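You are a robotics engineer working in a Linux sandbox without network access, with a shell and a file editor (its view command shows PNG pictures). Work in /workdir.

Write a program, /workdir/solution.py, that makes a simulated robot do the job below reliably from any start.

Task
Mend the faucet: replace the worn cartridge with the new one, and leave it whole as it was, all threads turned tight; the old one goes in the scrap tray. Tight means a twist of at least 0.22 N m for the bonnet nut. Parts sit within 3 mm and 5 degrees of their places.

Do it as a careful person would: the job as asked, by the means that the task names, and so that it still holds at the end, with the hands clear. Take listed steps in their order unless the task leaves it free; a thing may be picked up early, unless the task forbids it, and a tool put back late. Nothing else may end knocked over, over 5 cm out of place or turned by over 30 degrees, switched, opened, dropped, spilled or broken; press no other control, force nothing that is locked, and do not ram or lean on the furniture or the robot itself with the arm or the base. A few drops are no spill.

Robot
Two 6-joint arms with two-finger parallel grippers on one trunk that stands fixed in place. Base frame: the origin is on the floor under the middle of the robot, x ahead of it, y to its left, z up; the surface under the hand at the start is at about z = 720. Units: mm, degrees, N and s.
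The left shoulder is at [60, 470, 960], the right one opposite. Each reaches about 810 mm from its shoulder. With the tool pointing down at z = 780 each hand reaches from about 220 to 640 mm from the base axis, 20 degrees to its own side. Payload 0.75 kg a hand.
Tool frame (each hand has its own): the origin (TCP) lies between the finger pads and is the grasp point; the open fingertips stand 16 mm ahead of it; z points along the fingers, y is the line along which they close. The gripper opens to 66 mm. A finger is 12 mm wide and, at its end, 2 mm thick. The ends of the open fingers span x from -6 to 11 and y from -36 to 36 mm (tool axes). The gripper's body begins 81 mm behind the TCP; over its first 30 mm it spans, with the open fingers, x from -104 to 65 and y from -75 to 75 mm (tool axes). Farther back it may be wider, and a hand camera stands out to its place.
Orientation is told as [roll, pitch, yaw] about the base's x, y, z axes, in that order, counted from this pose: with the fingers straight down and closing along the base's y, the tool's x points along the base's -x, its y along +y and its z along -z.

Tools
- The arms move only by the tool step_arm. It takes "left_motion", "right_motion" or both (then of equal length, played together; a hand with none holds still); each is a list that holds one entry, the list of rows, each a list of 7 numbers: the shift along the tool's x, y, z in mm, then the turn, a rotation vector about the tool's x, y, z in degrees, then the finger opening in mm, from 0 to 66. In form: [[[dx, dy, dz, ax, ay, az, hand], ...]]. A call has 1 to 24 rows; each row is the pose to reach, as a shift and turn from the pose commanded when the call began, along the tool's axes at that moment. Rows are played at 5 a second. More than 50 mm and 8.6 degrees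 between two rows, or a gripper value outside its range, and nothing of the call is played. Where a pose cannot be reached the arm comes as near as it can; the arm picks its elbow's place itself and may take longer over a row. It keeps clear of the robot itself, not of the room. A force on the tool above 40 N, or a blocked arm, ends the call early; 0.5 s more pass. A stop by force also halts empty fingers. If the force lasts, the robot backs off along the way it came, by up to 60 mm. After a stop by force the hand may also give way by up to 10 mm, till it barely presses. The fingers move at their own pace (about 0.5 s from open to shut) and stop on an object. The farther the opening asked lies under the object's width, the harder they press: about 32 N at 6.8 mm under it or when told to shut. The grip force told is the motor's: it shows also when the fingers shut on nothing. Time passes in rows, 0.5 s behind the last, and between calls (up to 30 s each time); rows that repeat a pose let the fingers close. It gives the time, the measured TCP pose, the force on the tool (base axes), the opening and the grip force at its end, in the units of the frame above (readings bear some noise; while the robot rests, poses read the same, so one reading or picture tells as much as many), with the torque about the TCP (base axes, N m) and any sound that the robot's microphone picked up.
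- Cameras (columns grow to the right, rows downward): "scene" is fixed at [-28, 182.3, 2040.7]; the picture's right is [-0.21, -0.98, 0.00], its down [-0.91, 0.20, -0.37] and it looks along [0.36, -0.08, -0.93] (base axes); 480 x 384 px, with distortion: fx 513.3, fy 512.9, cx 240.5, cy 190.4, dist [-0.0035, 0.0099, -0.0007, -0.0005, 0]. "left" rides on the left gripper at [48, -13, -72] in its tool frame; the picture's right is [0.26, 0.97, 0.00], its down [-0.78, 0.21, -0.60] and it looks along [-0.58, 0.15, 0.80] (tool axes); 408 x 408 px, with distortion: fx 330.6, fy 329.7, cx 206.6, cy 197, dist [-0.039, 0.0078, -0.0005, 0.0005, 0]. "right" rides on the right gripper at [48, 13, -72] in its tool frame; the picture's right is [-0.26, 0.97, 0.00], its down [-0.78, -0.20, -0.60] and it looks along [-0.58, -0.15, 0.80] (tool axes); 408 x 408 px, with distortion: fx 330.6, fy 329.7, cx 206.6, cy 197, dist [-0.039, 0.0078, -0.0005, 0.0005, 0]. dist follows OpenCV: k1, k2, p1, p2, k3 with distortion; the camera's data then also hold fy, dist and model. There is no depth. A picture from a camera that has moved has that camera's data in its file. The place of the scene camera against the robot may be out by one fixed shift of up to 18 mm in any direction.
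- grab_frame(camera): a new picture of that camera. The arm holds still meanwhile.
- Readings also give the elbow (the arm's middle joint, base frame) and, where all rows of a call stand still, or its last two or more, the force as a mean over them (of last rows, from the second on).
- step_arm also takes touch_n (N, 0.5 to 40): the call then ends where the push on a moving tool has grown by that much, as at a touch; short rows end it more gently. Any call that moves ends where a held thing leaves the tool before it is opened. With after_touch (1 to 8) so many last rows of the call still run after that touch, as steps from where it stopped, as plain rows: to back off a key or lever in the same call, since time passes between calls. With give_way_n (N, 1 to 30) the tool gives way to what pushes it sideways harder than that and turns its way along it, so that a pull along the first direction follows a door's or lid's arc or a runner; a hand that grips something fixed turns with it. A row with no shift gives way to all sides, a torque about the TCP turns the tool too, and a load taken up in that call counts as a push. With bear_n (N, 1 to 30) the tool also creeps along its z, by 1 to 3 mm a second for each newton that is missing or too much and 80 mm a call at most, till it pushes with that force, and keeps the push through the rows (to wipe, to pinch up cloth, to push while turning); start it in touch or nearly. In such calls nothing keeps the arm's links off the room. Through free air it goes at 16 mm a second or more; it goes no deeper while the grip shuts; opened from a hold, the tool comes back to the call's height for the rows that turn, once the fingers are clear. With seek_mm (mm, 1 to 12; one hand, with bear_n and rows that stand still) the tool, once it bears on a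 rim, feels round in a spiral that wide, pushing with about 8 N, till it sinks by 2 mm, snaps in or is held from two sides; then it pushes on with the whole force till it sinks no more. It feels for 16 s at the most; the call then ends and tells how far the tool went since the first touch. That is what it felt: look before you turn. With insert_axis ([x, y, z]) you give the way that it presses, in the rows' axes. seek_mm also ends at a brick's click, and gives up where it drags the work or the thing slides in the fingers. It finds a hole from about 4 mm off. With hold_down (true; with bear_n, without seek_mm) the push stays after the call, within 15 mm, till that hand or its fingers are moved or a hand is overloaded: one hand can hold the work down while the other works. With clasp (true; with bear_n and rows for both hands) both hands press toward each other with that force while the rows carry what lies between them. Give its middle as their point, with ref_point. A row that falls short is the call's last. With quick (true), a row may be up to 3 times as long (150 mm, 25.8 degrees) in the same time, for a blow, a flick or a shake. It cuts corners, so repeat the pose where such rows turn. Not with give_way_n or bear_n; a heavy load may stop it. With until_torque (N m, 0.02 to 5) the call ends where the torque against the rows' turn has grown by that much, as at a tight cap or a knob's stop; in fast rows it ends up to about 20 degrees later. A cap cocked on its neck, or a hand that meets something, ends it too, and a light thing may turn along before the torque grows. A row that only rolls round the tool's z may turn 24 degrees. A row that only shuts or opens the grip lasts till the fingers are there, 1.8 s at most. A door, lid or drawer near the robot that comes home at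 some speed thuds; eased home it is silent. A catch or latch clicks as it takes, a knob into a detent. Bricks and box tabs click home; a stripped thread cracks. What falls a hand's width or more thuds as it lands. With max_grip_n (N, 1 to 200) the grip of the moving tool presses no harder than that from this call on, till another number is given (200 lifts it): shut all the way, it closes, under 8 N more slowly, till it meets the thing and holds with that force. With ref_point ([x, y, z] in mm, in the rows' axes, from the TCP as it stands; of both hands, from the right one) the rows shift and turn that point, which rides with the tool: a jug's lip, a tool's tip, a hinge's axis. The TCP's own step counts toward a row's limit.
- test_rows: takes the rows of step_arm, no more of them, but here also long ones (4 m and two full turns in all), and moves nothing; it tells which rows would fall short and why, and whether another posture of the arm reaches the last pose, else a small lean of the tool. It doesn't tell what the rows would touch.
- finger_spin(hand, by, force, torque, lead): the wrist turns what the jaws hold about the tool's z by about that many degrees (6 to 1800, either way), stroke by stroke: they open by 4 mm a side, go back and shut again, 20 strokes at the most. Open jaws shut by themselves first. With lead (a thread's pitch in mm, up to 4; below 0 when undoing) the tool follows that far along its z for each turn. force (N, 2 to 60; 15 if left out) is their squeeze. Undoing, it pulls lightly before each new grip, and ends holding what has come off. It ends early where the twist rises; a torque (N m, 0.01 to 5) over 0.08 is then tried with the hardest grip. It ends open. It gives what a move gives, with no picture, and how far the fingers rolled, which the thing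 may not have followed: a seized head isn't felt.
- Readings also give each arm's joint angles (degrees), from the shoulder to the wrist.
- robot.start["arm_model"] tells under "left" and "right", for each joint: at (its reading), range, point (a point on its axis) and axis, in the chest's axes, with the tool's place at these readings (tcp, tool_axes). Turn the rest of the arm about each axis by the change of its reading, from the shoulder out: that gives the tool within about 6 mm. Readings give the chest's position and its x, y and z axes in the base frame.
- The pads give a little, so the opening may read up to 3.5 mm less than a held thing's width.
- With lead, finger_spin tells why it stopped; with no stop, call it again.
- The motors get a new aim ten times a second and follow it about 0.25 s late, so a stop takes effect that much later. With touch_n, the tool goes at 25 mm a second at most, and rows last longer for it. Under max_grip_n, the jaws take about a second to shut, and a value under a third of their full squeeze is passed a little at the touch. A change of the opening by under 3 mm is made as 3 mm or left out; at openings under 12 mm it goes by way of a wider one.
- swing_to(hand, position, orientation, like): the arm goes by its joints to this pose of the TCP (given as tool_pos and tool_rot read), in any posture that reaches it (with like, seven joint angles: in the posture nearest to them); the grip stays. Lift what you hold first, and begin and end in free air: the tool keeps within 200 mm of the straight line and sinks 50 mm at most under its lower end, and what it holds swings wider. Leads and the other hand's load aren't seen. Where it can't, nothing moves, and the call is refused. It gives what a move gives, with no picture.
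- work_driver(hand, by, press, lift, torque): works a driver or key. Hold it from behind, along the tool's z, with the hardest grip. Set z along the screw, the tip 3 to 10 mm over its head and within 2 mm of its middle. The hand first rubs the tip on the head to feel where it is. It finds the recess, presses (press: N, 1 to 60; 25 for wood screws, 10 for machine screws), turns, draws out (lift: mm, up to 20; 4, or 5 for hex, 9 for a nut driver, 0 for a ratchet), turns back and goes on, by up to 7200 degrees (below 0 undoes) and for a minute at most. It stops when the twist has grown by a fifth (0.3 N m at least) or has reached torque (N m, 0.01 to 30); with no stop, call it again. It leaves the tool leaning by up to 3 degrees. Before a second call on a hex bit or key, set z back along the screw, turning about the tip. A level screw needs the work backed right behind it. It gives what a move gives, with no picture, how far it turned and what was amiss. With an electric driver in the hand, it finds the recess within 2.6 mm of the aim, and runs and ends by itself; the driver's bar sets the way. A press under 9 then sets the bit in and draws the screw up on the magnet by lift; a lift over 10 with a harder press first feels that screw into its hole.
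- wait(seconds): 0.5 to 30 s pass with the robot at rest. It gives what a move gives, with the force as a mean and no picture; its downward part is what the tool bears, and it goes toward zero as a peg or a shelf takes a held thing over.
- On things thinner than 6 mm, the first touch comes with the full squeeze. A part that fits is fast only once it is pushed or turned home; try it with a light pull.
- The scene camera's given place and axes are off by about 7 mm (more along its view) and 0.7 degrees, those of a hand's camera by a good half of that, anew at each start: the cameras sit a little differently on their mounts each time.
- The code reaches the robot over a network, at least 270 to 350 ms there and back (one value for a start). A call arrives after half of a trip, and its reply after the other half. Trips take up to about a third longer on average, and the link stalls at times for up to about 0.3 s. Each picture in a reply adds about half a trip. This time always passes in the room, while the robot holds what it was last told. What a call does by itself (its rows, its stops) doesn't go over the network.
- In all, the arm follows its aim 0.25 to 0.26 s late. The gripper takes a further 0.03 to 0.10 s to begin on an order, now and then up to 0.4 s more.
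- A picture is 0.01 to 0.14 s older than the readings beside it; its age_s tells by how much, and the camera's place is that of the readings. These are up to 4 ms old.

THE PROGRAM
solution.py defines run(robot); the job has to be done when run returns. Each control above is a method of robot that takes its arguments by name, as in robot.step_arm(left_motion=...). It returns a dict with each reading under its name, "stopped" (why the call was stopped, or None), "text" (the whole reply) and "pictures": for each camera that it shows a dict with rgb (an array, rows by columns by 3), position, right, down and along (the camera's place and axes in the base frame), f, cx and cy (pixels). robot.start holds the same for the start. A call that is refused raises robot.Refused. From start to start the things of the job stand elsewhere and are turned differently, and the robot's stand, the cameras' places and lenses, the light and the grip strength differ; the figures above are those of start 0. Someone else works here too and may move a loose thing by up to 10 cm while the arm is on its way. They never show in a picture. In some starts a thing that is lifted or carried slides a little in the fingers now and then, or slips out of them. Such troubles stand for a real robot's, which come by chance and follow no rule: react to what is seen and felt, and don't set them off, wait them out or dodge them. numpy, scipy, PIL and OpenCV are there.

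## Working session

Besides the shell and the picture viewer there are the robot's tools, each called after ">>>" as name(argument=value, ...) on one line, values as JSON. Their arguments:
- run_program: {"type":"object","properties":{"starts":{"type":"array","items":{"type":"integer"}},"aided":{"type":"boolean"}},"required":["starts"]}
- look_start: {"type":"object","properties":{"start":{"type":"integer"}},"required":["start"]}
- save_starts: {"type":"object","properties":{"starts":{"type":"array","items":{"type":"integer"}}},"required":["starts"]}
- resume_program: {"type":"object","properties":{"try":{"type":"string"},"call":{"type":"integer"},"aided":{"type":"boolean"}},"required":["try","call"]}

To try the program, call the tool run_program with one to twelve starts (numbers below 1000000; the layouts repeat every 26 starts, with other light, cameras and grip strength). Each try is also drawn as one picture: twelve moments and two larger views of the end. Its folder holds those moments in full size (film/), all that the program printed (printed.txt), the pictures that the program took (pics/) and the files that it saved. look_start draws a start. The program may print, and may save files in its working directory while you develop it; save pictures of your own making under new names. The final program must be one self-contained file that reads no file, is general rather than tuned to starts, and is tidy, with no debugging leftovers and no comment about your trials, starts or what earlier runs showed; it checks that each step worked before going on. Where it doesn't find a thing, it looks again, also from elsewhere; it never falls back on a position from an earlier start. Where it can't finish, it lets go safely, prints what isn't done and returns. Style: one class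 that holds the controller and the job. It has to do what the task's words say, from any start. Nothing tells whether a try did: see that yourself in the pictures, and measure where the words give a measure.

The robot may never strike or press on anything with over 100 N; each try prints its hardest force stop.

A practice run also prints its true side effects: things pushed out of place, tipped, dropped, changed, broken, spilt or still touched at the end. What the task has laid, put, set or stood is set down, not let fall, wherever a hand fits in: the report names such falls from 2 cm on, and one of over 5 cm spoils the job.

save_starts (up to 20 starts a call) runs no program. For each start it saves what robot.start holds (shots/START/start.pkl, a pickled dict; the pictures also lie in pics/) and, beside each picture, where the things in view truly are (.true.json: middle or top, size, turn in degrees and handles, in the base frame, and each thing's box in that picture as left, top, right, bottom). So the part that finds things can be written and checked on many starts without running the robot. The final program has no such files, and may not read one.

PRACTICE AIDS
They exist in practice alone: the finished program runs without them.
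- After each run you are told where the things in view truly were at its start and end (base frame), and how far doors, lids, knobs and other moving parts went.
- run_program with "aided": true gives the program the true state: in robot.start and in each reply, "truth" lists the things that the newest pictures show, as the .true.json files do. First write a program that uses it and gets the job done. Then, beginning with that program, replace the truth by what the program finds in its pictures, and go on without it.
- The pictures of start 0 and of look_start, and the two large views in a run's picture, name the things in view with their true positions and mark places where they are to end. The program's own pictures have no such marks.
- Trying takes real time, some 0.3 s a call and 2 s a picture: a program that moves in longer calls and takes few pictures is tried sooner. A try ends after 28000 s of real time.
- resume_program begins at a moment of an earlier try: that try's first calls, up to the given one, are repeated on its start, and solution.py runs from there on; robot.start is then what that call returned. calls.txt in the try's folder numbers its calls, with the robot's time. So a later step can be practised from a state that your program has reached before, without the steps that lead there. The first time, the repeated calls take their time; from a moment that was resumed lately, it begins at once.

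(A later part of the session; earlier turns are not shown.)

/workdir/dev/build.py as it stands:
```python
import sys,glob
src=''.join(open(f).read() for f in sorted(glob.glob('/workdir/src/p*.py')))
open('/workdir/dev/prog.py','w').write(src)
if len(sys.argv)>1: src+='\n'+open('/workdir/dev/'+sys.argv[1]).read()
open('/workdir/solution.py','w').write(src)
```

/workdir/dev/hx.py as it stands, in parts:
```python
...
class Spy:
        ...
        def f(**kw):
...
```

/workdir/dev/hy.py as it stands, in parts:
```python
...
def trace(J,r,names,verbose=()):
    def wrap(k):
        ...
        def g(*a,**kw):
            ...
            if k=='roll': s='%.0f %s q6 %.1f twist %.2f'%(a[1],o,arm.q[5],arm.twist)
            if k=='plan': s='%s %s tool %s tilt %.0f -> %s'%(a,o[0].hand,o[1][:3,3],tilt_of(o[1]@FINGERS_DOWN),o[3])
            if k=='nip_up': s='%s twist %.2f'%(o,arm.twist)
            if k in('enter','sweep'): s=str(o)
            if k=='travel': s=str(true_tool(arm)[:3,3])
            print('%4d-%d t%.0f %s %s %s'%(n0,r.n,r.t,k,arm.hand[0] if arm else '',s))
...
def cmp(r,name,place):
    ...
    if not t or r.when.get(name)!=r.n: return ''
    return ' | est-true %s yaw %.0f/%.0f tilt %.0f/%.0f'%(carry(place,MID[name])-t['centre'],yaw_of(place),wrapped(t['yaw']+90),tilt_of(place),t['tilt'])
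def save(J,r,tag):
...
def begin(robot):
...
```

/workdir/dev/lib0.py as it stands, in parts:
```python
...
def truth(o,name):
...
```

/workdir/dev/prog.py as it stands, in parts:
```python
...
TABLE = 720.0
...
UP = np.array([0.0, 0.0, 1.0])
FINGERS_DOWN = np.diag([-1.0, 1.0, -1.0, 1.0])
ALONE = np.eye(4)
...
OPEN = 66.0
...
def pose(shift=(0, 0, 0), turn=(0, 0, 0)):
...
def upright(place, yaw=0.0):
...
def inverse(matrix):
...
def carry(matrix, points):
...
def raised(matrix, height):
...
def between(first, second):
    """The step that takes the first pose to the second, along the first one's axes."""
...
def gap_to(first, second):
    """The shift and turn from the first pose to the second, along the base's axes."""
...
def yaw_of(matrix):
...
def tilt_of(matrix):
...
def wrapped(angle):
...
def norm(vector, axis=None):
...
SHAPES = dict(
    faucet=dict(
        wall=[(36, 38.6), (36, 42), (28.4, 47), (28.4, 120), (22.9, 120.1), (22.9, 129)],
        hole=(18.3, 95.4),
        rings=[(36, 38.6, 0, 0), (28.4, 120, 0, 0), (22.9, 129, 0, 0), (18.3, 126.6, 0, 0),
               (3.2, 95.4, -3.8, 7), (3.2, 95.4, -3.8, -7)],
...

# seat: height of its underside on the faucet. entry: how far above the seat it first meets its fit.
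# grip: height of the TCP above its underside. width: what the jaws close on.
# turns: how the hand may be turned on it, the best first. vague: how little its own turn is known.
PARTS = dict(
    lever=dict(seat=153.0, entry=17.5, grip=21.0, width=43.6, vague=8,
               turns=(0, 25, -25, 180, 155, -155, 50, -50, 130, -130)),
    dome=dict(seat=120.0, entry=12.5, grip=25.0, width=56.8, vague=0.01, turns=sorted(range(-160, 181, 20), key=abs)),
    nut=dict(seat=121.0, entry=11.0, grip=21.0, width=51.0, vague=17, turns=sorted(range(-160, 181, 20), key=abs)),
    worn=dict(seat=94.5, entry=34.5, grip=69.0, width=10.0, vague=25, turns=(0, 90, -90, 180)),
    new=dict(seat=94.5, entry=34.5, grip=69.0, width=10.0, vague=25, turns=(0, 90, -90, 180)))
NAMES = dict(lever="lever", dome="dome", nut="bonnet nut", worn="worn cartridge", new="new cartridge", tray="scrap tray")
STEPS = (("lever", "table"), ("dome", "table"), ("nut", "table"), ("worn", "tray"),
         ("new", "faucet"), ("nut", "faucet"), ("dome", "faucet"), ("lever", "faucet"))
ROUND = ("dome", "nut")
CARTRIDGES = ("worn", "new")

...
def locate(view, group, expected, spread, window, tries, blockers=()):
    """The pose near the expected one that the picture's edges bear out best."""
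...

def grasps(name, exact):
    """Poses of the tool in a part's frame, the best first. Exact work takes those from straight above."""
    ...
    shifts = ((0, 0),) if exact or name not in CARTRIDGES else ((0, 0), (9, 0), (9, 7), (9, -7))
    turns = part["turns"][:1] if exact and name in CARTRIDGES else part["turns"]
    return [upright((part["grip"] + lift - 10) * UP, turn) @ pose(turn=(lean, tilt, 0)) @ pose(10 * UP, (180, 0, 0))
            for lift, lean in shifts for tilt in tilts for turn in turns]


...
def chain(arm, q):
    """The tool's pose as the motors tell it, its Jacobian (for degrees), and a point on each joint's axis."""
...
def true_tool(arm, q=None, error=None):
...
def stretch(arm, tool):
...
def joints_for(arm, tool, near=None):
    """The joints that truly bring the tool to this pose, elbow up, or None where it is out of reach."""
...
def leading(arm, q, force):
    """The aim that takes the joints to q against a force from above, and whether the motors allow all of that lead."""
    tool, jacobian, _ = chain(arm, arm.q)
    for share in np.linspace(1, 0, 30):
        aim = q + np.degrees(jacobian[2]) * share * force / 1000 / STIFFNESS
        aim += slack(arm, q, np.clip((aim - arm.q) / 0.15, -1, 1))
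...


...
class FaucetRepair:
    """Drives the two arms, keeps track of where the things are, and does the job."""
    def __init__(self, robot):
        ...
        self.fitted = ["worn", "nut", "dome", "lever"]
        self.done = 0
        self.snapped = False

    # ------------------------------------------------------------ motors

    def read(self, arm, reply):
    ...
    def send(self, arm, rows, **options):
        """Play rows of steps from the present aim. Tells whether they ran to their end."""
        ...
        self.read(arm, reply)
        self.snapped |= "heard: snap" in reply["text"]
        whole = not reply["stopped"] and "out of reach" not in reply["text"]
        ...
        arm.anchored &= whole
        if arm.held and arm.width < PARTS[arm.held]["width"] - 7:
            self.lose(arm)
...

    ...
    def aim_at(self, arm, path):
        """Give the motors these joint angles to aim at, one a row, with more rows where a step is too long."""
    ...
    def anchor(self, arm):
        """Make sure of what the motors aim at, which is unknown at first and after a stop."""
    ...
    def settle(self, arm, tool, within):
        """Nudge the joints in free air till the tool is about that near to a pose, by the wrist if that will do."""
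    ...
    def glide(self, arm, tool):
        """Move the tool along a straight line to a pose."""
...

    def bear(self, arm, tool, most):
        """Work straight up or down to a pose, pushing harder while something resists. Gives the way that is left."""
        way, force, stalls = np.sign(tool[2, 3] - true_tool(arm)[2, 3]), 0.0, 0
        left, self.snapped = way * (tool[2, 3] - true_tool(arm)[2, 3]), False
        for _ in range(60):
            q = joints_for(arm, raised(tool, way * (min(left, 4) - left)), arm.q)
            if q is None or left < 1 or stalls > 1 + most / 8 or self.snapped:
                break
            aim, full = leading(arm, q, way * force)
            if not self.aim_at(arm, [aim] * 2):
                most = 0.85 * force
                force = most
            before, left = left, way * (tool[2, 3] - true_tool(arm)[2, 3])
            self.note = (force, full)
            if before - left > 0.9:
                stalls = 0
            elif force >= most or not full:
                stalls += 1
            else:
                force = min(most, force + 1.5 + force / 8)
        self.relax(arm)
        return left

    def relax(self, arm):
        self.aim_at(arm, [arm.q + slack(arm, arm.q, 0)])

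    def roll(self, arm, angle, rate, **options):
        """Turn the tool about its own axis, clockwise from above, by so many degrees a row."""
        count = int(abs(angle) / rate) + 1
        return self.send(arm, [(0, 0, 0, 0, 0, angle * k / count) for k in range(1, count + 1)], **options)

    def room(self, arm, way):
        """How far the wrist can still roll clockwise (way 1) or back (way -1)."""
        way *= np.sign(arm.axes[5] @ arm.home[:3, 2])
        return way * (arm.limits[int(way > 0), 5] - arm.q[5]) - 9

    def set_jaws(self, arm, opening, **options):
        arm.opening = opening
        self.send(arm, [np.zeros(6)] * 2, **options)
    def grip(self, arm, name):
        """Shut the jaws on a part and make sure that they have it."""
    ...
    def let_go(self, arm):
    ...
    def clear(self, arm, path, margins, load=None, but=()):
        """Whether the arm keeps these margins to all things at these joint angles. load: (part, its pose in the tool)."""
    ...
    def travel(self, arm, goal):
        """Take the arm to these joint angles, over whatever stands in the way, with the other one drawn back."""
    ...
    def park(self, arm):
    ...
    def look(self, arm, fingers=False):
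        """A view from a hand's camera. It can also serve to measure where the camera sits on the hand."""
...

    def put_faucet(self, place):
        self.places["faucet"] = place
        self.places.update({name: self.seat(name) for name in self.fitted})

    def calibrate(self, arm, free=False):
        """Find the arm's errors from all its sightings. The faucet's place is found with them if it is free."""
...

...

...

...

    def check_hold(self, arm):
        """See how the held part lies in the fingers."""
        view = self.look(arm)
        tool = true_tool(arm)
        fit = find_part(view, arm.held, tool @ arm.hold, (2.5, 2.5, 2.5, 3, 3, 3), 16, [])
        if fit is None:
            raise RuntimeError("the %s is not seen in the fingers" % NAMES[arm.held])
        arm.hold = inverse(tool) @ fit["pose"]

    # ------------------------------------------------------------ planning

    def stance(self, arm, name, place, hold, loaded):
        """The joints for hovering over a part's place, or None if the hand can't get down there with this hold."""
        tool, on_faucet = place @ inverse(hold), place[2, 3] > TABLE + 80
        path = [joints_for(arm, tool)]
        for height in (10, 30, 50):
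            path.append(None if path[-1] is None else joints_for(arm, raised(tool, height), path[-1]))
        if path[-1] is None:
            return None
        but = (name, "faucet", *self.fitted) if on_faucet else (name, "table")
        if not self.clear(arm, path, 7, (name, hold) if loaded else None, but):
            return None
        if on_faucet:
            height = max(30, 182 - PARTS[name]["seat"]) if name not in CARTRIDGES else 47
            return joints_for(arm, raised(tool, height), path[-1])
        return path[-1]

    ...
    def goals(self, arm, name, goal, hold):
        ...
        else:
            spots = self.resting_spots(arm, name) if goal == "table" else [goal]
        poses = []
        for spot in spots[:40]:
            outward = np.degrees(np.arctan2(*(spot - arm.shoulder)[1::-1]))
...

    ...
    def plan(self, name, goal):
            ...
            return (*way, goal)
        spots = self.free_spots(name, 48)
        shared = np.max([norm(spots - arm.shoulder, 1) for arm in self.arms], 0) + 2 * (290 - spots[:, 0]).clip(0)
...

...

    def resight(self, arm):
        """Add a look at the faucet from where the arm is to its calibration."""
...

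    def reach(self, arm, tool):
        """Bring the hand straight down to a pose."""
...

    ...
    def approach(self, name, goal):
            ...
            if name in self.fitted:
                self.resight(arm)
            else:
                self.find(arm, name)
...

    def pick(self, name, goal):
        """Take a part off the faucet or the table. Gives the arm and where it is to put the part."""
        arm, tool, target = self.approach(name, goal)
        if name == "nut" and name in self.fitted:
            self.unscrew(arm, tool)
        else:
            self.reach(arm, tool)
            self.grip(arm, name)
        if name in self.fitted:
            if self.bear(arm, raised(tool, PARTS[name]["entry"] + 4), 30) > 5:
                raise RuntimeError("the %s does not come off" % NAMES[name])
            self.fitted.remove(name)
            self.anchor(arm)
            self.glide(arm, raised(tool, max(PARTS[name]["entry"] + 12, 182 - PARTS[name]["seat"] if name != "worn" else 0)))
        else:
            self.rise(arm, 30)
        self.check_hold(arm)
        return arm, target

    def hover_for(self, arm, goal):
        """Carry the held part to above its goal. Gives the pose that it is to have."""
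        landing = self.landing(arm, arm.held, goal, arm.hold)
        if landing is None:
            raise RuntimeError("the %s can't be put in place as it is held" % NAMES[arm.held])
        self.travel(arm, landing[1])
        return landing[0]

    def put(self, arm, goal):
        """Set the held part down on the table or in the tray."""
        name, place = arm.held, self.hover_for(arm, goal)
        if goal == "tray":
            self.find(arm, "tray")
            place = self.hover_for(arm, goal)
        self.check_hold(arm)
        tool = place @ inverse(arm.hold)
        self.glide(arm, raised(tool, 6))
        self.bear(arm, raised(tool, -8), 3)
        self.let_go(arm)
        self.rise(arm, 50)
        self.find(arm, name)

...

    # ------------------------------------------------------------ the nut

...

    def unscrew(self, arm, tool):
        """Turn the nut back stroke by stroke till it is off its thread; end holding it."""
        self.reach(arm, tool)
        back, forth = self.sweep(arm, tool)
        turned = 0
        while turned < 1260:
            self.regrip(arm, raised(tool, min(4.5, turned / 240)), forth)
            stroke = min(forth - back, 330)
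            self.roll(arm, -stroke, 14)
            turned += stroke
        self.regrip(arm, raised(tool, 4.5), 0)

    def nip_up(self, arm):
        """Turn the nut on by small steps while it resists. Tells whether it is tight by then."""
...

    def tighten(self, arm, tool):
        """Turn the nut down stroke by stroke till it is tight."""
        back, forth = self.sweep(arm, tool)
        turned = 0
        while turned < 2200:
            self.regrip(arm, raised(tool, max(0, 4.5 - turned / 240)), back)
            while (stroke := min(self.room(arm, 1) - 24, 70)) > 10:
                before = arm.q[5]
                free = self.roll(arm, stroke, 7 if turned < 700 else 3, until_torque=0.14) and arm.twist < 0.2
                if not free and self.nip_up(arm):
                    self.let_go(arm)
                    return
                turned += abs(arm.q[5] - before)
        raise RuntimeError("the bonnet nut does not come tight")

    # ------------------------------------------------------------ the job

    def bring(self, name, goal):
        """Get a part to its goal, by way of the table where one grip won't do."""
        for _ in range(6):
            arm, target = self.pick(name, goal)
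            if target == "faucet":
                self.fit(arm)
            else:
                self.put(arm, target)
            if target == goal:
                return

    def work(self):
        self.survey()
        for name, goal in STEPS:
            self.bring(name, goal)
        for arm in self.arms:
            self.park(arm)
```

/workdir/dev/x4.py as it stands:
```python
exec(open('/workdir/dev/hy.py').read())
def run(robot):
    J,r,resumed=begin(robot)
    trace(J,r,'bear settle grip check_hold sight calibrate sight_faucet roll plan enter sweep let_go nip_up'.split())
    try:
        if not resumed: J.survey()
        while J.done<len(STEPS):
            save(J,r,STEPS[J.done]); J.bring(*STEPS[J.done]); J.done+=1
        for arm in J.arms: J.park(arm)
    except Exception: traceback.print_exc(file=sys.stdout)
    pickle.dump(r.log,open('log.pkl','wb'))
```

View /workdir/runs/027_start2/film.png

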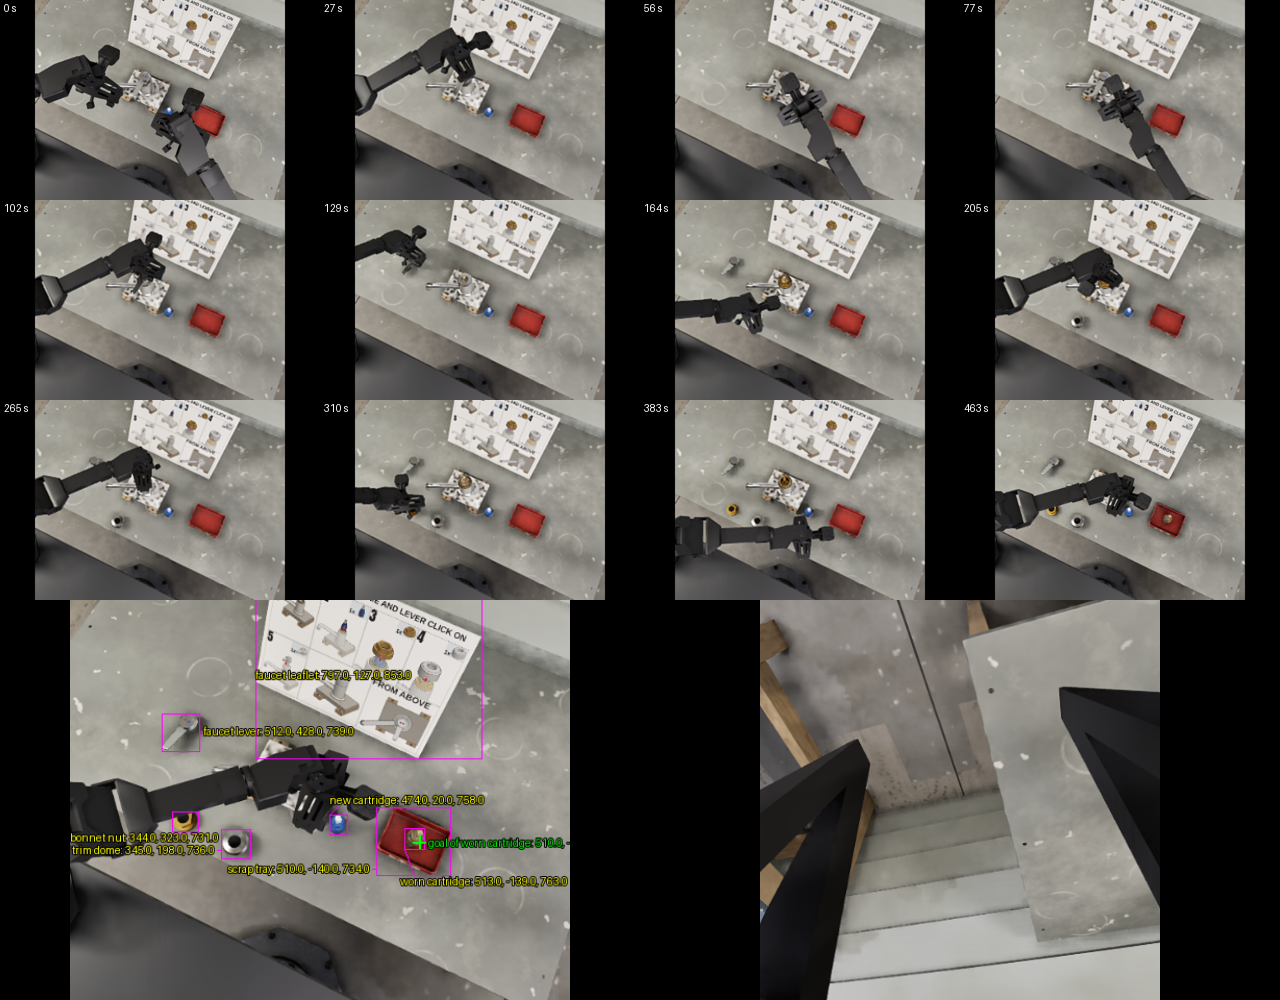

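```bash
cd /workdir/dev && cat > t3.py <<'E'
from ds import *
J=FaucetRepair.__new__(FaucetRepair); J.__dict__.update(pickle.load(open('/workdir/runs/027_start2/state217.pkl','rb')))
J.places['new']=upright((474-4.84+1.0,20-4.19-1.0,719.5),-46)
print({k:(p[:3,3],round(yaw_of(p))) for k,p in J.places.items()})
for arm in J.arms:
  for g in grasps('new',False):
        tool=J.places['new']@g; q=joints_for(arm,tool)
        if q is None: continue
        hov=[joints_for(arm,raised(tool,h),q) is not None for h in (10,30,50)]
        res={n:max([m for m in range(-30,30,2) if J.clear(arm,[q],m,but=tuple(k for k in J.places if k!=n))],default=-99) for n in ('faucet','leaflet','tray','trunk','worn')}
        if min(res.values())>-4: print(arm.hand,tool[:3,2],'%.0f'%stretch(arm,tool),hov,res, J.stance(arm,'new',J.places['new'],inverse(g),False) is not None)
E
python t3.py
```

```text
{'table': (array([   0.00,    0.00,  720.00]), 0), 'trunk': (array([ 0.00,  0.00,  0.00]), 0), 'faucet': (array([ 516.36,  145.41,  720.00]), -180), 'worn': (array([ 510.95, -141.55,  722.44]), -144), 'nut': (array([ 342.65,  319.16,  720.67]), -158), 'dome': (array([ 342.10,  194.26,  719.99]), 136), 'lever': (array([ 541.70,  420.10,  720.81]), 173), 'leaflet': (array([ 694.93,  148.49,  720.00]), -2), 'tray': (array([ 510.21, -142.35,  715.12]), 91), 'new': (array([ 470.16,   14.81,  719.50]), -46)}
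left [ 0.12 -0.12 -0.98] 577 [True, True, True] {'faucet': 16, 'leaflet': 28, 'tray': 28, 'trunk': 28, 'worn': 28} True
left [ 0.21 -0.22 -0.95] 548 [True, True, True] {'faucet': 16, 'leaflet': 28, 'tray': 28, 'trunk': 28, 'worn': 28} True
left [ 0.30 -0.32 -0.90] 521 [True, True, True] {'faucet': 18, 'leaflet': 28, 'tray': 28, 'trunk': 28, 'worn': 28} True
left [ 0.41 -0.42 -0.81] 489 [True, True, True] {'faucet': 16, 'leaflet': 28, 'tray': 28, 'trunk': 28, 'worn': 28} True
left [ 0.12 -0.12 -0.98] 577 [True, True, True] {'faucet': 20, 'leaflet': 28, 'tray': 28, 'trunk': 28, 'worn': 28} True
left [ 0.21 -0.22 -0.95] 549 [True, True, True] {'faucet': 20, 'leaflet': 28, 'tray': 28, 'trunk': 28, 'worn': 28} True
left [ 0.30 -0.32 -0.90] 521 [True, True, True] {'faucet': 20, 'leaflet': 28, 'tray': 28, 'trunk': 28, 'worn': 28} True
left [ 0.41 -0.42 -0.81] 489 [True, True, True] {'faucet': 18, 'leaflet': 28, 'tray': 28, 'trunk': 28, 'worn': 28} True
left [ 0.08 -0.09 -0.99] 588 [True, True, True] {'faucet': 18, 'leaflet': 28, 'tray': 28, 'trunk': 28, 'worn': 28} True
left [ 0.21  0.03 -0.98] 591 [True, True, True] {'faucet': 18, 'leaflet': 28, 'tray': 28, 'trunk': 28, 'worn': 28} True
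left [ 0.03 -0.21 -0.98] 577 [True, True, True] {'faucet': 16, 'leaflet': 28, 'tray': 28, 'trunk': 28, 'worn': 28} True
left [-0.04 -0.21 -0.98] 588 [True, True, True] {'faucet': 0, 'leaflet': 28, 'tray': 28, 'trunk': 28, 'worn': 28} False
left [ 0.13 -0.31 -0.94] 548 [True, True, True] {'faucet': 12, 'leaflet': 28, 'tray': 28, 'trunk': 28, 'worn': 28} True
left [ 0.22 -0.40 -0.89] 521 [True, True, True] {'faucet': 10, 'leaflet': 28, 'tray': 28, 'trunk': 28, 'worn': 28} True
left [ 0.39 -0.23 -0.89] 523 [True, True, True] {'faucet': 26, 'leaflet': 28, 'tray': 28, 'trunk': 28, 'worn': 28} True
left [ 0.33 -0.50 -0.80] 489 [True, True, True] {'faucet': 10, 'leaflet': 28, 'tray': 28, 'trunk': 28, 'worn': 28} True
left [ 0.49 -0.34 -0.80] 491 [True, True, True] {'faucet': 26, 'leaflet': 28, 'tray': 28, 'trunk': 28, 'worn': 28} True
left [ 0.08 -0.09 -0.99] 588 [True, True, True] {'faucet': 18, 'leaflet': 28, 'tray': 28, 'trunk': 28, 'worn': 28} True
left [-0.04 -0.21 -0.98] 588 [True, True, True] {'faucet': 16, 'leaflet': 28, 'tray': 28, 'trunk': 28, 'worn': 28} True
left [ 0.21 -0.04 -0.98] 579 [True, True, True] {'faucet': 24, 'leaflet': 28, 'tray': 28, 'trunk': 28, 'worn': 28} True
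left [ 0.21  0.03 -0.98] 591 [True, True, True] {'faucet': 18, 'leaflet': 28, 'tray': 28, 'trunk': 28, 'worn': 28} True
left [-0.14 -0.30 -0.94] 589 [True, True, True] {'faucet': 6, 'leaflet': 28, 'tray': 28, 'trunk': 28, 'worn': 28} False
left [ 0.30 -0.14 -0.94] 550 [True, True, True] {'faucet': 24, 'leaflet': 28, 'tray': 28, 'trunk': 28, 'worn': 28} True
left [ 0.39 -0.23 -0.89] 523 [True, True, True] {'faucet': 22, 'leaflet': 28, 'tray': 28, 'trunk': 28, 'worn': 28} True
left [ 0.49 -0.34 -0.80] 491 [True, True, True] {'faucet': 22, 'leaflet': 28, 'tray': 28, 'trunk': 28, 'worn': 28} True
left [ 0.33 -0.50 -0.80] 489 [True, True, True] {'faucet': 10, 'leaflet': 28, 'tray': 28, 'trunk': 28, 'worn': 28} True
right [ 0.22  0.21 -0.95] 571 [True, True, True] {'faucet': 18, 'leaflet': 28, 'tray': 28, 'trunk': 28, 'worn': 28} True
right [ 0.32  0.30 -0.90] 544 [True, True, True] {'faucet': 16, 'leaflet': 28, 'tray': 28, 'trunk': 28, 'worn': 28} True
right [ 0.42  0.41 -0.81] 513 [True, True, True] {'faucet': 16, 'leaflet': 28, 'tray': 28, 'trunk': 28, 'worn': 28} True
right [ 0.42  0.41 -0.81] 513 [True, True, True] {'faucet': 16, 'leaflet': 28, 'tray': 28, 'trunk': 28, 'worn': 28} True
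right [ 0.22  0.21 -0.95] 572 [True, True, True] {'faucet': 22, 'leaflet': 28, 'tray': 28, 'trunk': 28, 'worn': 28} True
right [ 0.32  0.30 -0.90] 544 [True, True, True] {'faucet': 22, 'leaflet': 28, 'tray': 28, 'trunk': 28, 'worn': 28} True
right [ 0.42  0.41 -0.81] 513 [True, True, True] {'faucet': 22, 'leaflet': 28, 'tray': 28, 'trunk': 28, 'worn': 28} True
right [ 0.42  0.41 -0.81] 513 [True, True, True] {'faucet': 22, 'leaflet': 28, 'tray': 28, 'trunk': 28, 'worn': 28} True
right [ 0.31  0.13 -0.94] 575 [True, True, True] {'faucet': 18, 'leaflet': 28, 'tray': 28, 'trunk': 28, 'worn': 28} True
right [ 0.40  0.22 -0.89] 548 [True, True, True] {'faucet': 20, 'leaflet': 28, 'tray': 28, 'trunk': 28, 'worn': 28} True
right [ 0.50  0.33 -0.80] 517 [True, True, True] {'faucet': 18, 'leaflet': 28, 'tray': 28, 'trunk': 28, 'worn': 28} True
right [ 0.61  0.44 -0.66] 486 [True, True, True] {'faucet': 18, 'leaflet': 28, 'tray': 28, 'trunk': 28, 'worn': 28} True
right [ 0.14  0.30 -0.94] 569 [True, True, True] {'faucet': 24, 'leaflet': 28, 'tray': 28, 'trunk': 28, 'worn': 28} True
right [ 0.31  0.13 -0.94] 575 [True, True, True] {'faucet': 18, 'leaflet': 28, 'tray': 28, 'trunk': 28, 'worn': 28} True
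right [ 0.23  0.39 -0.89] 542 [True, True, True] {'faucet': 24, 'leaflet': 28, 'tray': 28, 'trunk': 28, 'worn': 28} True
right [ 0.40  0.22 -0.89] 548 [True, True, True] {'faucet': 20, 'leaflet': 28, 'tray': 28, 'trunk': 28, 'worn': 28} True
right [ 0.34  0.49 -0.80] 511 [True, True, True] {'faucet': 22, 'leaflet': 28, 'tray': 28, 'trunk': 28, 'worn': 28} True
right [ 0.50  0.33 -0.80] 517 [True, True, True] {'faucet': 18, 'leaflet': 28, 'tray': 28, 'trunk': 28, 'worn': 28} True
right [ 0.61  0.44 -0.66] 486 [True, True, True] {'faucet': 18, 'leaflet': 28, 'tray': 28, 'trunk': 28, 'worn': 28} True
```

```bash
cd /workdir && sed -n '/state.*new/,$p' runs/027_start5/printed.txt | grep -vE "settle|roll|let_go|calibrate" | cut -c1-200; sed -n '/state 235/,/state 306/p' runs/027_start0/printed.txt | grep -vE "settle|roll|let_go|calibrate" | cut -c1-200
```

```text
=== state 170 ('new', 'faucet')
 170-170 t360 plan  ('new', 'faucet') right tool [ 390.00 -180.00  789.00] tilt 0 -> faucet
 174-175 t374 sight r new True | est-true [-5.91 -0.11 -0.35] yaw 57/-122 tilt 0/0
 175-175 t374 plan  ('new', 'faucet') right tool [ 388.29 -178.32  788.35] tilt 0 -> faucet
 179-180 t393 sight r new True | est-true [-6.24 -0.53 -0.79] yaw 58/-122 tilt 0/0
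 182-183 t400 grip r w 8.8 hold [  -0.57    0.00  -68.96   -0.16   -0.01 -179.91]
 184-185 t402 check_hold r w 8.8 hold [ -1.16   0.19 -69.68   1.18  -0.33 179.11] | est-true [-7.10 -0.89 -2.27] yaw 57/-122 tilt 1/0
 189-190 t415 check_hold r w 8.8 hold [ -1.56   0.39 -70.37   2.41  -0.78 179.98] | est-true [-4.84 -0.90 -2.66] yaw -180/1 tilt 1/0
 196-201 t433 bear r most 4 used 0.0 True left 0.9 off [ 0.06 -0.07  0.98 -0.10  0.12  0.04]
 190-201 t433 enter r True
 201-214 t450 bear r most 28 used 7.2 True left 0.8 off [-0.23 -0.48  1.47  0.17 -0.14  0.07]
=== state 216 ('nut', 'faucet')
 216-216 t454 plan  ('nut', 'faucet') right tool [ 562.94 -401.60  739.98] tilt 0 -> faucet
 218-219 t461 sight r nut True | est-true [-7.18 -1.69 -0.74] yaw 177/117 tilt 0/0
 222-223 t469 grip r w 49.3 hold [ -0.37   0.00 -22.51  -0.29  -0.23 177.65]
 224-225 t472 check_hold r w 49.3 hold [ -0.10   0.16 -22.75  -0.06  -0.40 177.65] | est-true [-7.00 -1.54 -1.61] yaw 177/117 tilt 0/0
 228-229 t482 check_hold r w 49.3 hold [ -0.09   0.14 -22.80  -0.00  -0.34 177.74] | est-true [-5.07 -0.96 -0.38] yaw 177/117 tilt 0/0
 230-233 t489 bear r most 4 used 0.0 True left 0.7 off [-0.16  0.11  1.00 -0.01 -0.02  0.13]
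 229-233 t489 enter r True
 233-238 t495 bear r most 3 used 3.0 True left 6.4 off [-0.15  0.17  6.97  0.16 -0.19 -0.03]
 239-239 t497 sweep r [-200, 110]
 241-242 t504 grip r w 49.7 hold [  0.76   0.00 -27.10  -0.03  -0.01 -22.29]
 249-250 t525 grip r w 47.9 hold [  1.00   0.00 -26.34   0.04  -0.21 -21.66]
 258-259 t548 grip r w 50.0 hold [  0.25   0.00 -22.68  -0.08   0.07 -22.49]
 266-267 t576 grip r w 49.3 hold [  0.22   0.00 -22.48  -0.10   0.14 -21.95]
   >> 271 step_arm stopped in row 6 (right hand): the torque grew by the amount asked; the commanded pose is now the measured one ['stopped in row 6 (right hand): the torque grew by the amount asked; 
 271-275 t602 nip_up r True twist 0.61
=== state 278 ('dome', 'faucet')
 278-278 t607 plan  ('dome', 'faucet') right tool [ 514.60 -276.14  744.32] tilt 0 -> faucet
 280-281 t613 sight r dome True | est-true [-6.75 -1.66 -0.50] yaw -156/24 tilt 0/0
 286-287 t625 grip r w 55.6 hold [  -1.00    0.00  -26.68    0.02   -0.08 -156.26]
 288-289 t628 check_hold r w 55.6 hold [  -0.49    0.21  -26.70   -0.11    0.13 -156.33] | est-true [-6.50 -1.03 -0.35] yaw -156/24 tilt 0/0
 292-293 t636 check_hold r w 55.6 hold [  -0.53    0.19  -26.69   -0.27    0.11 -156.21] | est-true [-5.43 -0.86 -0.16] yaw -157/24 tilt 0/0
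 295-300 t648 bear r most 4 used 0.0 True left -0.8 off [-0.35  0.18 -0.82  0.04  0.12  0.19]
 293-300 t648 enter r True
   >> 305 step_arm None ['heard: snap']
 300-306 t655 bear r most 28 used 5.1 True left 2.2 off [ 0.03  0.13  2.46  0.20 -0.22  0.07]
=== state 308 ('lever', 'faucet')
 308-308 t660 plan  ('lever', 'faucet') right tool [ 489.68 -200.22  740.66] tilt 0 -> faucet
 311-312 t668 sight r lever True | est-true [-6.02 -1.32 -0.46] yaw -147/33 tilt 0/0
 314-315 t674 grip r w 43.0 hold [  -0.31    0.00  -21.92   -0.20   -0.06 -179.79]
 316-317 t676 check_hold r w 43.0 hold [  0.44   0.21 -22.44  -0.92  -0.58 179.11] | est-true [-5.31 -0.93 -1.18] yaw -148/32 tilt 1/0
 320-321 t685 check_hold r w 43.0 hold [ -0.10  -0.05 -22.17   0.05   0.37 178.77] | est-true [-5.36 -0.45 -0.33] yaw 179/0 tilt 1/1
 328-333 t705 bear r most 4 used 0.0 True left 0.9 off [-0.31 -1.07  0.73 -0.17  0.01 -0.05]
 321-333 t705 enter r True
   >> 341 step_arm None ['heard: snap']
 333-342 t716 bear r most 28 used 7.2 True left 2.0 off [ 0.01 -0.08  2.39  0.13 -0.24 -0.12]
=== state 235 ('new', 'faucet')
 235-235 t489 plan  ('new', 'faucet') left tool [ 462.00    5.74  788.85] tilt 10 -> (np.float64(286.80529762995434), np.float64(-3.235884849425929), np.float64(720.0))
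 241-242 t508 sight l new True | est-true [ 6.95  1.96 -0.45] yaw -21/158 tilt 0/0
 242-242 t508 plan  ('new', 'faucet') left tool [ 475.99   18.12  788.09] tilt 10 -> (np.float64(284.8263877227655), np.float64(244.24357675411648), np.float64(720.0))
 243-244 t519 sight l new True | est-true [ 6.99  1.83 -0.44] yaw -21/158 tilt 0/0
 246-247 t526 grip l w 9.0 hold [-11.87   0.00 -70.07   0.19  10.11   0.11]
 248-249 t528 check_hold l w 9.0 hold [-11.84   0.35 -69.89   0.21  10.09  -0.73] | est-true [ 7.02  1.11 -1.01] yaw -22/159 tilt 1/1
 252-253 t539 check_hold l w 9.0 hold [-12.49   1.21 -74.26   1.22   9.89   0.16] | est-true [ 5.58  1.11 -0.45] yaw -75/106 tilt 1/1
 254-261 t551 bear l most 3 used 3.0 True left 8.0 off [ 2.00 -1.65  8.02 -0.31 -0.56 -0.02]
 263-264 t555 sight l new True | est-true [ 5.50 -0.00 -0.79] yaw -76/104 tilt 0/0
 264-264 t555 plan  ('new', 'faucet') left tool [ 287.16  242.41  788.91] tilt 0 -> faucet
 267-268 t568 sight l new True | est-true [ 5.70  0.75 -0.59] yaw -75/104 tilt 0/0
 271-272 t577 grip l w 9.0 hold [  -1.24    0.00  -70.45   -0.61   -0.34 -179.73]
 273-274 t579 check_hold l w 9.0 hold [  -0.43   -0.13  -70.83   -0.83   -0.34 -179.65] | est-true [ 5.22  0.77 -0.42] yaw -75/104 tilt 0/0
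 276-277 t586 check_hold l w 9.0 hold [  -0.75   -0.12  -71.40   -1.71   -0.24 -179.87] | est-true [ 7.02  1.53 -1.70] yaw -135/45 tilt 1/1
 279-288 t602 bear l most 4 used 3.2 True left 0.1 off [ 0.12 -0.61  0.06  0.02 -0.10 -0.10]
 277-288 t602 enter l True
 288-304 t623 bear l most 28 used 12.3 True left 0.9 off [ 0.29  1.13  0.82  0.01 -0.07 -0.03]
=== state 306 ('nut', 'faucet')
```

```bash
cd /workdir && python - <<'E'
import re
def sub(f,a,b):
    s=open(f).read(); assert s.count(a)==1,(f,a,s.count(a)); open(f,'w').write(s.replace(a,b))
def cut(f,a,b,new):
    s=open(f).read(); i=s.index(a); j=s.index(b,i) if b else len(s); open(f,'w').write(s[:i]+new+s[j:])
p1,p2,p3,p4,p5=['src/p%d.py'%i for i in range(1,6)]
sub(p1,'''    turns = part["turns"][:1] if exact and name in CARTRIDGES else part["turns"]
''','')
sub(p1,'for tilt in tilts for turn in turns]','for tilt in tilts for turn in part["turns"]]')
sub(p1,'''# turns: how the hand may be turned on it, the best first. vague: how little its own turn is known.''',
'''# turns: how the hand may be turned on it, the best first. vague: how little its own turn is known.
# top: height and opening at which the fingertips can press it home.''')
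sub(p1,'width=43.6, vague=8,\n','width=43.6, vague=8, top=(28.8, 0),\n')
sub(p1,'width=56.8, vague=0.01, turns=sorted(range(-160, 181, 20), key=abs)),','width=56.8, vague=0.01, top=(31.3, 34), turns=ANY_TURN),')
sub(p1,'vague=17, turns=sorted(range(-160, 181, 20), key=abs)),','vague=17, turns=ANY_TURN),')
sub(p1,'new=dict(seat=94.5, entry=34.5, grip=69.0, width=10.0, vague=25, turns','new=dict(seat=94.5, entry=34.5, grip=69.0, width=10.0, vague=25, top=(49.5, 16), turns')
sub(p1,'# seat: height of its underside','ANY_TURN = sorted(range(-160, 181, 20), key=abs)\n# seat: height of its underside')
sub(p2,'against a force from above, and','against a force from below, and')
sub(p2,'aim = q + np.degrees(jacobian[2]) * share','aim = q - np.degrees(jacobian[2]) * share')
sub(p3,'''        if arm.held and arm.width < PARTS[arm.held]["width"] - 7:''','''        if arm.held and arm.width < 0.45 * PARTS[arm.held]["width"]:''')
cut(p3,'    def bear(self','    def relax','''    def bear(self, arm, tool, most):
        """Work straight down to a pose, pushing harder while something resists. Gives the way that is left."""
        force, stalls, left, self.snapped = 0.0, 0, true_tool(arm)[2, 3] - tool[2, 3], False
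        for _ in range(60):
            q = joints_for(arm, raised(tool, max(left - 4, 0)), arm.q)
            if q is None or left < 1 or stalls > 1 + most / 12 or self.snapped:
                break
            aim, full = leading(arm, q, force)
            if not self.aim_at(arm, [aim] * 2):
                force = most = 0.85 * force
            before, left = left, true_tool(arm)[2, 3] - tool[2, 3]
            self.note = (force, full)
            if before - left > 0.9:
                stalls = 0
            elif force >= most or not full:
                stalls += 1
            else:
                force = min(most, force + 1.5 + force / 5)
        self.relax(arm)
        return left

    def draw(self, arm, height, hauls):
        """Pull straight up by a height, setting the hand upright between hauls. Tells whether it gets there."""
        start = true_tool(arm)
        for _ in range(hauls):
            gap, going = np.zeros(6), True
            while going and gap[2] < height and norm(gap[3:5]) < 2.4:
                going = self.send(arm, [between(arm.aim, raised(arm.aim, way)) for way in (2.5, 5)])
                going &= arm.aim[2, 3] - chain(arm, arm.q)[0][2, 3] < 72
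                gap = gap_to(start, true_tool(arm))
            self.relax(arm)
            self.anchor(arm)
            if gap[2] >= height:
                return True
            self.glide(arm, raised(start, gap[2]))
        return False

''')
sub(p3,'''        self.done = 0
''','''        self.done = 0
        self.proud = {}
''')
cut(p4,'    def put_faucet','    def calibrate','''    def put_faucet(self, place):
        self.places["faucet"] = place
        self.places.update({name: self.seat(name) for name in self.fitted})

''')
sub(p3,'        self.proud = {}\n','')
cut(p4,'    def check_hold','    # ------------------------------------------------------------ planning','''    def check_hold(self, arm):
        """See how the held part lies in the fingers, since it may have slid in them."""
        view, group = self.look(arm), [(SHAPES[arm.held], arm.hold)]
        tool = true_tool(arm)
        for slide, spread in itertools.product((0, 9, 18), ((2, 0.8, 4, 1.5, 4, 2), (5, 1, 6, 3, 14, 5))):
            fit = locate(view, group, raised(tool, -slide), np.array(spread), 20, 80)
            if fit["support"] > 0.55 and fit["shown"] > 0.3:
                arm.hold = inverse(tool) @ fit["pose"] @ arm.hold
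                return
        raise RuntimeError("the %s is not seen in the fingers" % NAMES[arm.held])

    def gauge(self, view, name):
        """Note how far a view shows a part of the faucet to stand above its seat, and give that height."""
        seat = upright(self.seat(name)[:3, 3], yaw_of(self.places[name]))
        blockers = [(SHAPES[other], self.places[other]) for other in ["faucet", *self.fitted] if other != name]
        spread = np.array([0.6, 0.6, 8, 1, 1, PARTS[name]["vague"] if name in ROUND else 2])
        fits = [locate(view, [(SHAPES[name], ALONE)], raised(seat, height), spread, 12, 24, blockers)
                for height in np.arange(0, PARTS[name]["entry"] + 1, 10)]
        fit = max(fits, key=lambda fit: fit["support"] - 0.1 * norm((fit["pose"] - seat)[:2, 3]))
        if fit["support"] < 0.45:
            raise RuntimeError("the %s is not seen on the faucet" % NAMES[name])
        height = fit["pose"][2, 3] - seat[2, 3]
        self.places[name] = raised(seat, height if height > 3 else 0)
        return height

''')
sub(p4,'''        else:
            spots = self.resting_spots(arm, name) if goal == "table" else [goal]
''','''        elif goal == "table":
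            spots = self.resting_spots(arm, name)
        else:
            return [upright((*goal[:2], TABLE), goal[2])]
''')
cut(p4,'        spots = self.free_spots(name, 48)',None,'''        spots = self.free_spots(name, 48) if self.direct_way(name, start, "table") else np.zeros((0, 3))
        shared = np.max([norm(spots - arm.shoulder, 1) for arm in self.arms], 0) + 2 * (290 - spots[:, 0]).clip(0)
        for spot, yaw in itertools.product(spots[np.argsort(shared)][:30], range(0, 360, 45)):
            way = self.direct_way(name, upright(spot, yaw), goal) and self.direct_way(name, start, (*spot[:2], yaw))
            if way:
                return (*way, (*spot[:2], yaw))
        raise RuntimeError("neither arm can bring the %s to the %s" % (NAMES[name], goal))
''')
cut(p5,'    def resight','    def reach','''    def resight(self, arm, name):
        """Add a look at the faucet from where the arm is to its calibration, and see how its top part sits."""
        if self.gauge(self.look(arm), name) < 3 and self.sight_faucet(arm, self.look(arm, fingers=True)) is not None:
            self.calibrate(arm, arm is self.main)

''')
sub(p5,'self.resight(arm)\n','self.resight(arm, name)\n')
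cut(p5,'    def pick(self','    # ------------------------------------------------------------ the nut','''    def pick(self, name, goal):
        """Take a part off the faucet or the table. Gives the arm and where it is to put the part."""
        arm, tool, target = self.approach(name, goal)
        self.reach(arm, tool)
        if name == "nut" and name in self.fitted:
            self.unscrew(arm, tool)
        else:
            self.grip(arm, name)
        if name in self.fitted:
            off = raised(tool, self.seat(name)[2, 3] - self.places[name][2, 3] + PARTS[name]["entry"] + 4)
            if not self.draw(arm, off[2, 3] - true_tool(arm)[2, 3], 1 if name == "nut" else 6):
                raise RuntimeError("the %s does not come off" % NAMES[name])
            self.fitted.remove(name)
            self.glide(arm, raised(off, headroom(name) - PARTS[name]["entry"] - 4))
        else:
            self.rise(arm, 30)
        self.check_hold(arm)
        return arm, target

    def hover_for(self, arm, goal):
        """Carry the held part to above its goal and check the hold. Gives the pose that the part is to have."""
        for _ in range(3):
            landing = self.landing(arm, arm.held, goal, arm.hold)
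            if landing is None:
                raise RuntimeError("the %s can't be put in place as it is held" % NAMES[arm.held])
            hold = arm.hold
            self.travel(arm, landing[1])
            self.check_hold(arm)
            if norm(between(hold, arm.hold)) < 6:
                break
        return landing[0]

    def set_down(self, arm, place):
        """Lower the held part till it rests at a place, let go and draw back."""
        tool = place @ inverse(arm.hold)
        self.glide(arm, raised(tool, 8))
        self.bear(arm, raised(tool, -20), 3)
        self.let_go(arm)
        self.rise(arm, 50)

    def put(self, arm, goal):
        """Set the held part down on the table or in the tray, and see that it is there."""
        name, place = arm.held, self.hover_for(arm, goal)
        if goal == "tray":
            self.find(arm, "tray")
            place = self.hover_for(arm, goal)
        self.set_down(arm, place)
        self.find(arm, name)
        if goal == "tray" and (abs(carry(inverse(self.places["tray"]), self.places[name][:2 + 1, 3])[:2]) > (52, 37)).any():
            raise RuntimeError("the %s is not in the tray" % NAMES[name])

    def enter(self, arm, place):
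        """Feel for the opening with light pecks, each a little to another side. Gives the tool's pose at the seat."""
        entry = PARTS[arm.held]["entry"]
        for ring, angle in [(0, 0)] + [(ring, angle) for ring in (1.2, 2.4) for angle in (0, 120, 240, 60, 180, 300)]:
            tool = pose(carry(upright((0, 0, 0), angle), (ring, 0, 0))) @ place @ inverse(arm.hold)
            self.glide(arm, raised(tool, entry + 5))
            self.settle(arm, raised(tool, entry + 5), 0.6)
            if self.bear(arm, raised(tool, entry - 8), 4) < 3.5:
                return tool
            self.glide(arm, raised(tool, entry + 8))
            self.check_hold(arm)
        raise RuntimeError("the %s does not find its way in" % NAMES[arm.held])

    def press_home(self, arm, name):
        """Press on a part of the faucet with the fingertips."""
        height, opening = PARTS[name]["top"]
        tool = upright(self.seat(name)[:3, 3] + (height + 16) * UP, yaw_of(true_tool(arm) @ FINGERS_DOWN)) @ FINGERS_DOWN
        over = raised(tool, self.places[name][2, 3] - self.seat(name)[2, 3] + 7)
        self.glide(arm, raised(over, 12))
        self.set_jaws(arm, opening)
        self.glide(arm, over)
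        self.settle(arm, over, 0.8)
        self.bear(arm, raised(tool, -5), 30)
        self.rise(arm, 25)
        self.set_jaws(arm, OPEN)

    def fit(self, arm):
        """Put the held part on its seat in the faucet, and see that it sits there."""
        name, place = arm.held, self.hover_for(arm, "faucet")
        tool = self.enter(arm, place)
        self.fitted.append(name)
        self.places[name] = place
        self.bear(arm, raised(tool, -8), 3 if name == "nut" else 24)
        self.let_go(arm)
        if name == "nut":
            self.tighten(arm, upright(place[:3, 3] + PARTS[name]["grip"] * UP, yaw_of(tool @ FINGERS_DOWN)) @ FINGERS_DOWN)
        self.rise(arm, 45)
        for _ in range(3):
            if self.gauge(self.look(arm), name) < 2.5 and (self.snapped or name not in ("dome", "lever")):
                return
            if name != "nut":
                self.press_home(arm, name)
        if self.gauge(self.look(arm), name) > 2.5:
            raise RuntimeError("the %s does not go home" % NAMES[name])

''')
sub(p5,'[:2 + 1, 3]','[:3, 3]')
cut(p5,'    def unscrew','    def nip_up','''    def unscrew(self, arm, tool):
        """Turn the nut back stroke by stroke till it is off its thread; end holding it."""
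        tool = raised(tool, 1)
        back, forth = self.sweep(arm, tool)
        for _ in range(0, 1260, min(forth - back, 330)):
            self.regrip(arm, tool, forth)
            self.roll(arm, -min(forth - back, 330), 14)
        self.regrip(arm, tool, 0)

''')
cut(p5,'    def tighten',None,'''    def tighten(self, arm, tool):
        """Turn the nut down stroke by stroke till it is tight."""
        tool = raised(tool, 1)
        back, forth = self.sweep(arm, tool)
        turned = 0
        while turned < 2200:
            self.regrip(arm, tool, back)
            start = arm.q[5]
            while (stroke := min(forth - back - 15 - abs(arm.q[5] - start), 70)) > 10 and turned < 2200:
                before = arm.q[5]
                free = self.roll(arm, stroke, 7 if turned < 700 else 3, until_torque=0.14) and arm.twist < 0.2
                if not free and self.nip_up(arm):
                    self.let_go(arm)
                    return
                turned += max(abs(arm.q[5] - before), 20)
        raise RuntimeError("the bonnet nut does not come tight")

    # ------------------------------------------------------------ the job

    def free_hands(self):
        """After a mishap: set down what a hand still carries, open the hands and draw them back."""
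        for arm in self.arms:
            if arm.held and arm.held not in self.fitted:
                self.rise(arm, 25)
                place, hover = self.landing(arm, arm.held, "table", arm.hold) or (None, None)
                if place is None:
                    raise RuntimeError("there is no place to set the %s down" % NAMES[arm.held])
                self.travel(arm, hover)
                self.set_down(arm, place)
            elif true_tool(arm)[2, 3] < TABLE + 220 or arm.opening < OPEN:
                self.let_go(arm)
                self.rise(arm, 45)

    def bring(self, name, goal):
        """Get a part to its goal, by way of the table where one grip won't do, and anew after a mishap."""
        for _ in range(9):
            try:
                self.free_hands()
                arm, target = self.pick(name, goal)
                if target == "faucet":
                    self.fit(arm)
                else:
                    self.put(arm, target)
                if target == goal:
                    return
            except (RuntimeError, self.robot.Refused) as mishap:
                print("Trying again:", mishap)
        raise RuntimeError("the %s does not get to the %s" % (NAMES[name], goal))
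''')
sub(p1,'def grasps(name, exact):','''def headroom(name):
    """How far above its seat a part is clear of the faucet and its stem."""
    return PARTS[name]["entry"] + 12.5 if name in CARTRIDGES else max(30, 182 - PARTS[name]["seat"])


def grasps(name, exact):''')
sub(p4,'''            height = max(30, 182 - PARTS[name]["seat"]) if name not in CARTRIDGES else 47
            return joints_for(arm, raised(tool, height), path[-1])''','''            return joints_for(arm, raised(tool, headroom(name)), path[-1])''')
sub(p3,'''    def room(self, arm, way):
        """How far the wrist can still roll clockwise (way 1) or back (way -1)."""
        way *= np.sign(arm.axes[5] @ arm.home[:3, 2])
        return way * (arm.limits[int(way > 0), 5] - arm.q[5]) - 9

''','')
E
python dev/build.py && python -c "
import sys; sys.path.insert(0,'dev'); import prog"
```

```text
(no output)
```

```bash
cd /workdir && cat > dev/ed.py <<'E'
def sub(f,a,b):
    s=open(f).read(); assert s.count(a)==1,(f,a,s.count(a)); open(f,'w').write(s.replace(a,b))
def cut(f,a,b,new):
    s=open(f).read(); i=s.index(a); j=s.index(b,i) if b else len(s); open(f,'w').write(s[:i]+new+s[j:])
p1,p2,p3,p4,p5=['/workdir/src/p%d.py'%i for i in range(1,6)]
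E
python - <<'E'
import sys; sys.path.insert(0,'dev')
from ed import *
sub(p5,'''        if self.gauge(self.look(arm), name) < 3 and self.sight_faucet(arm, self.look(arm, fingers=True)) is not None:''',
'''        view = self.look(arm, fingers=True)
        if self.gauge(view, name) < 3 and self.sight_faucet(arm, view) is not None:''')
cut(p5,'''        for _ in range(3):
            if self.gauge''','    # ------------------------------------------------------------ the nut','''        for presses in range(3):
            if presses:
                self.press_home(arm, name)
            if self.gauge(self.look(arm), name) < 2.5 and (presses or self.snaps > snaps or name not in SNAPPING):
                return
            if name == "nut":
                break
        raise RuntimeError("the %s does not go home" % NAMES[name])

''')
sub(p5,'''name, place = arm.held, self.hover_for(arm, "faucet")''','''name, snaps, place = arm.held, self.snaps, self.hover_for(arm, "faucet")''')
sub(p1,'CARTRIDGES = (','SNAPPING = ("dome", "lever")\nCARTRIDGES = (')
sub(p3,'self.snapped = False\n\n','self.snaps = 0\n\n')
sub(p3,'self.snapped |= ','self.snaps += ')
sub(p3,'force, stalls, left, self.snapped = 0.0, 0, true_tool(arm)[2, 3] - tool[2, 3], False','force, stalls, left, snaps = 0.0, 0, true_tool(arm)[2, 3] - tool[2, 3], self.snaps')
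sub(p3,'or self.snapped:','or self.snaps > snaps:')
sub(p5,'''        for _ in range(9):
            try:
                self.free_hands()
''','''        upset = False
        for _ in range(9):
            try:
                if upset:
                    self.free_hands()
                upset = False
''')
sub(p5,'''                print("Trying again:", mishap)
''','''                print("Trying again:", mishap)
                upset = True
''')
sub('dev/hy.py',"""            if k=='travel'""","""            if k=='gauge': s='%s %.1f'%(a[1],o)+cmp(r,a[1],J.places[a[1]])
            if k=='draw': s='%.0f %s'%(a[1],o)
            if k=='travel'""")
sub('dev/hy.py',"if k in('enter','sweep'): s=str(o)","if k in('sweep',): s=str(o)")
sub('dev/hy.py',"wrapped(t['yaw']+90)","wrapped(t['yaw']-90)")
sub('dev/hy.py',"o[0].hand,o[1][:3,3],tilt_of(o[1]@FINGERS_DOWN),o[3])","o[0].hand,o[1][:3,3],tilt_of(o[1]@FINGERS_DOWN),o[3] if isinstance(o[3],str) else np.array(o[3]))")
open('dev/hy.py','a').write('''
def record(J,r):
    J_look=J.look; r.views=[]
    def look(arm,fingers=False):
        v=J_look(arm,fingers); import inspect
        pic={k:x for k,x in r.last['pictures'][arm.hand].items() if k!='rgb'}
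        r.views.append(dict(n=r.n,pic=pic,camera=v['camera'],tool=true_tool(arm),width=arm.width,hand=arm.hand,held=arm.held,hold=arm.hold,places=dict(J.places),fitted=list(J.fitted),
            caller=[f.function for f in inspect.stack(0)[1:6] if f.function!='g'],truth={k:t for k,t in r.truth.items() if r.when[k]==r.n}))
        return v
    J.look=look
''')
open('dev/x4.py','w').write('''exec(open('/workdir/dev/hy.py').read())
def run(robot):
    J,r,resumed=begin(robot)
    trace(J,r,'bear draw grip check_hold sight gauge plan enter sweep nip_up press_home free_hands'.split()); record(J,r)
    try:
        if not resumed: J.survey()
        while J.done<len(STEPS):
            save(J,r,STEPS[J.done]); J.bring(*STEPS[J.done]); J.done+=1
        for arm in J.arms: J.park(arm)
    except Exception: traceback.print_exc(file=sys.stdout)
    pickle.dump(r.log,open('log.pkl','wb')); pickle.dump(r.views,open('views.pkl','wb'))
    print('.'*1500)
''')
E
python dev/build.py x4.py; python dev/tp.py 2 16 2>&1 | tail -5 | cut -c1-250
```

```text
2 0.9s lever/l[ -25 -275] dome/l[175 -50] nut/l[ 174 -175] worn/l[ 175  150] worn/r[   9  290] new/l~10[ 175  150] new/l nut/l dome/l lever/l
16 0.5s lever/l[ -50 -175] FAIL there is no clear way for the left arm
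```

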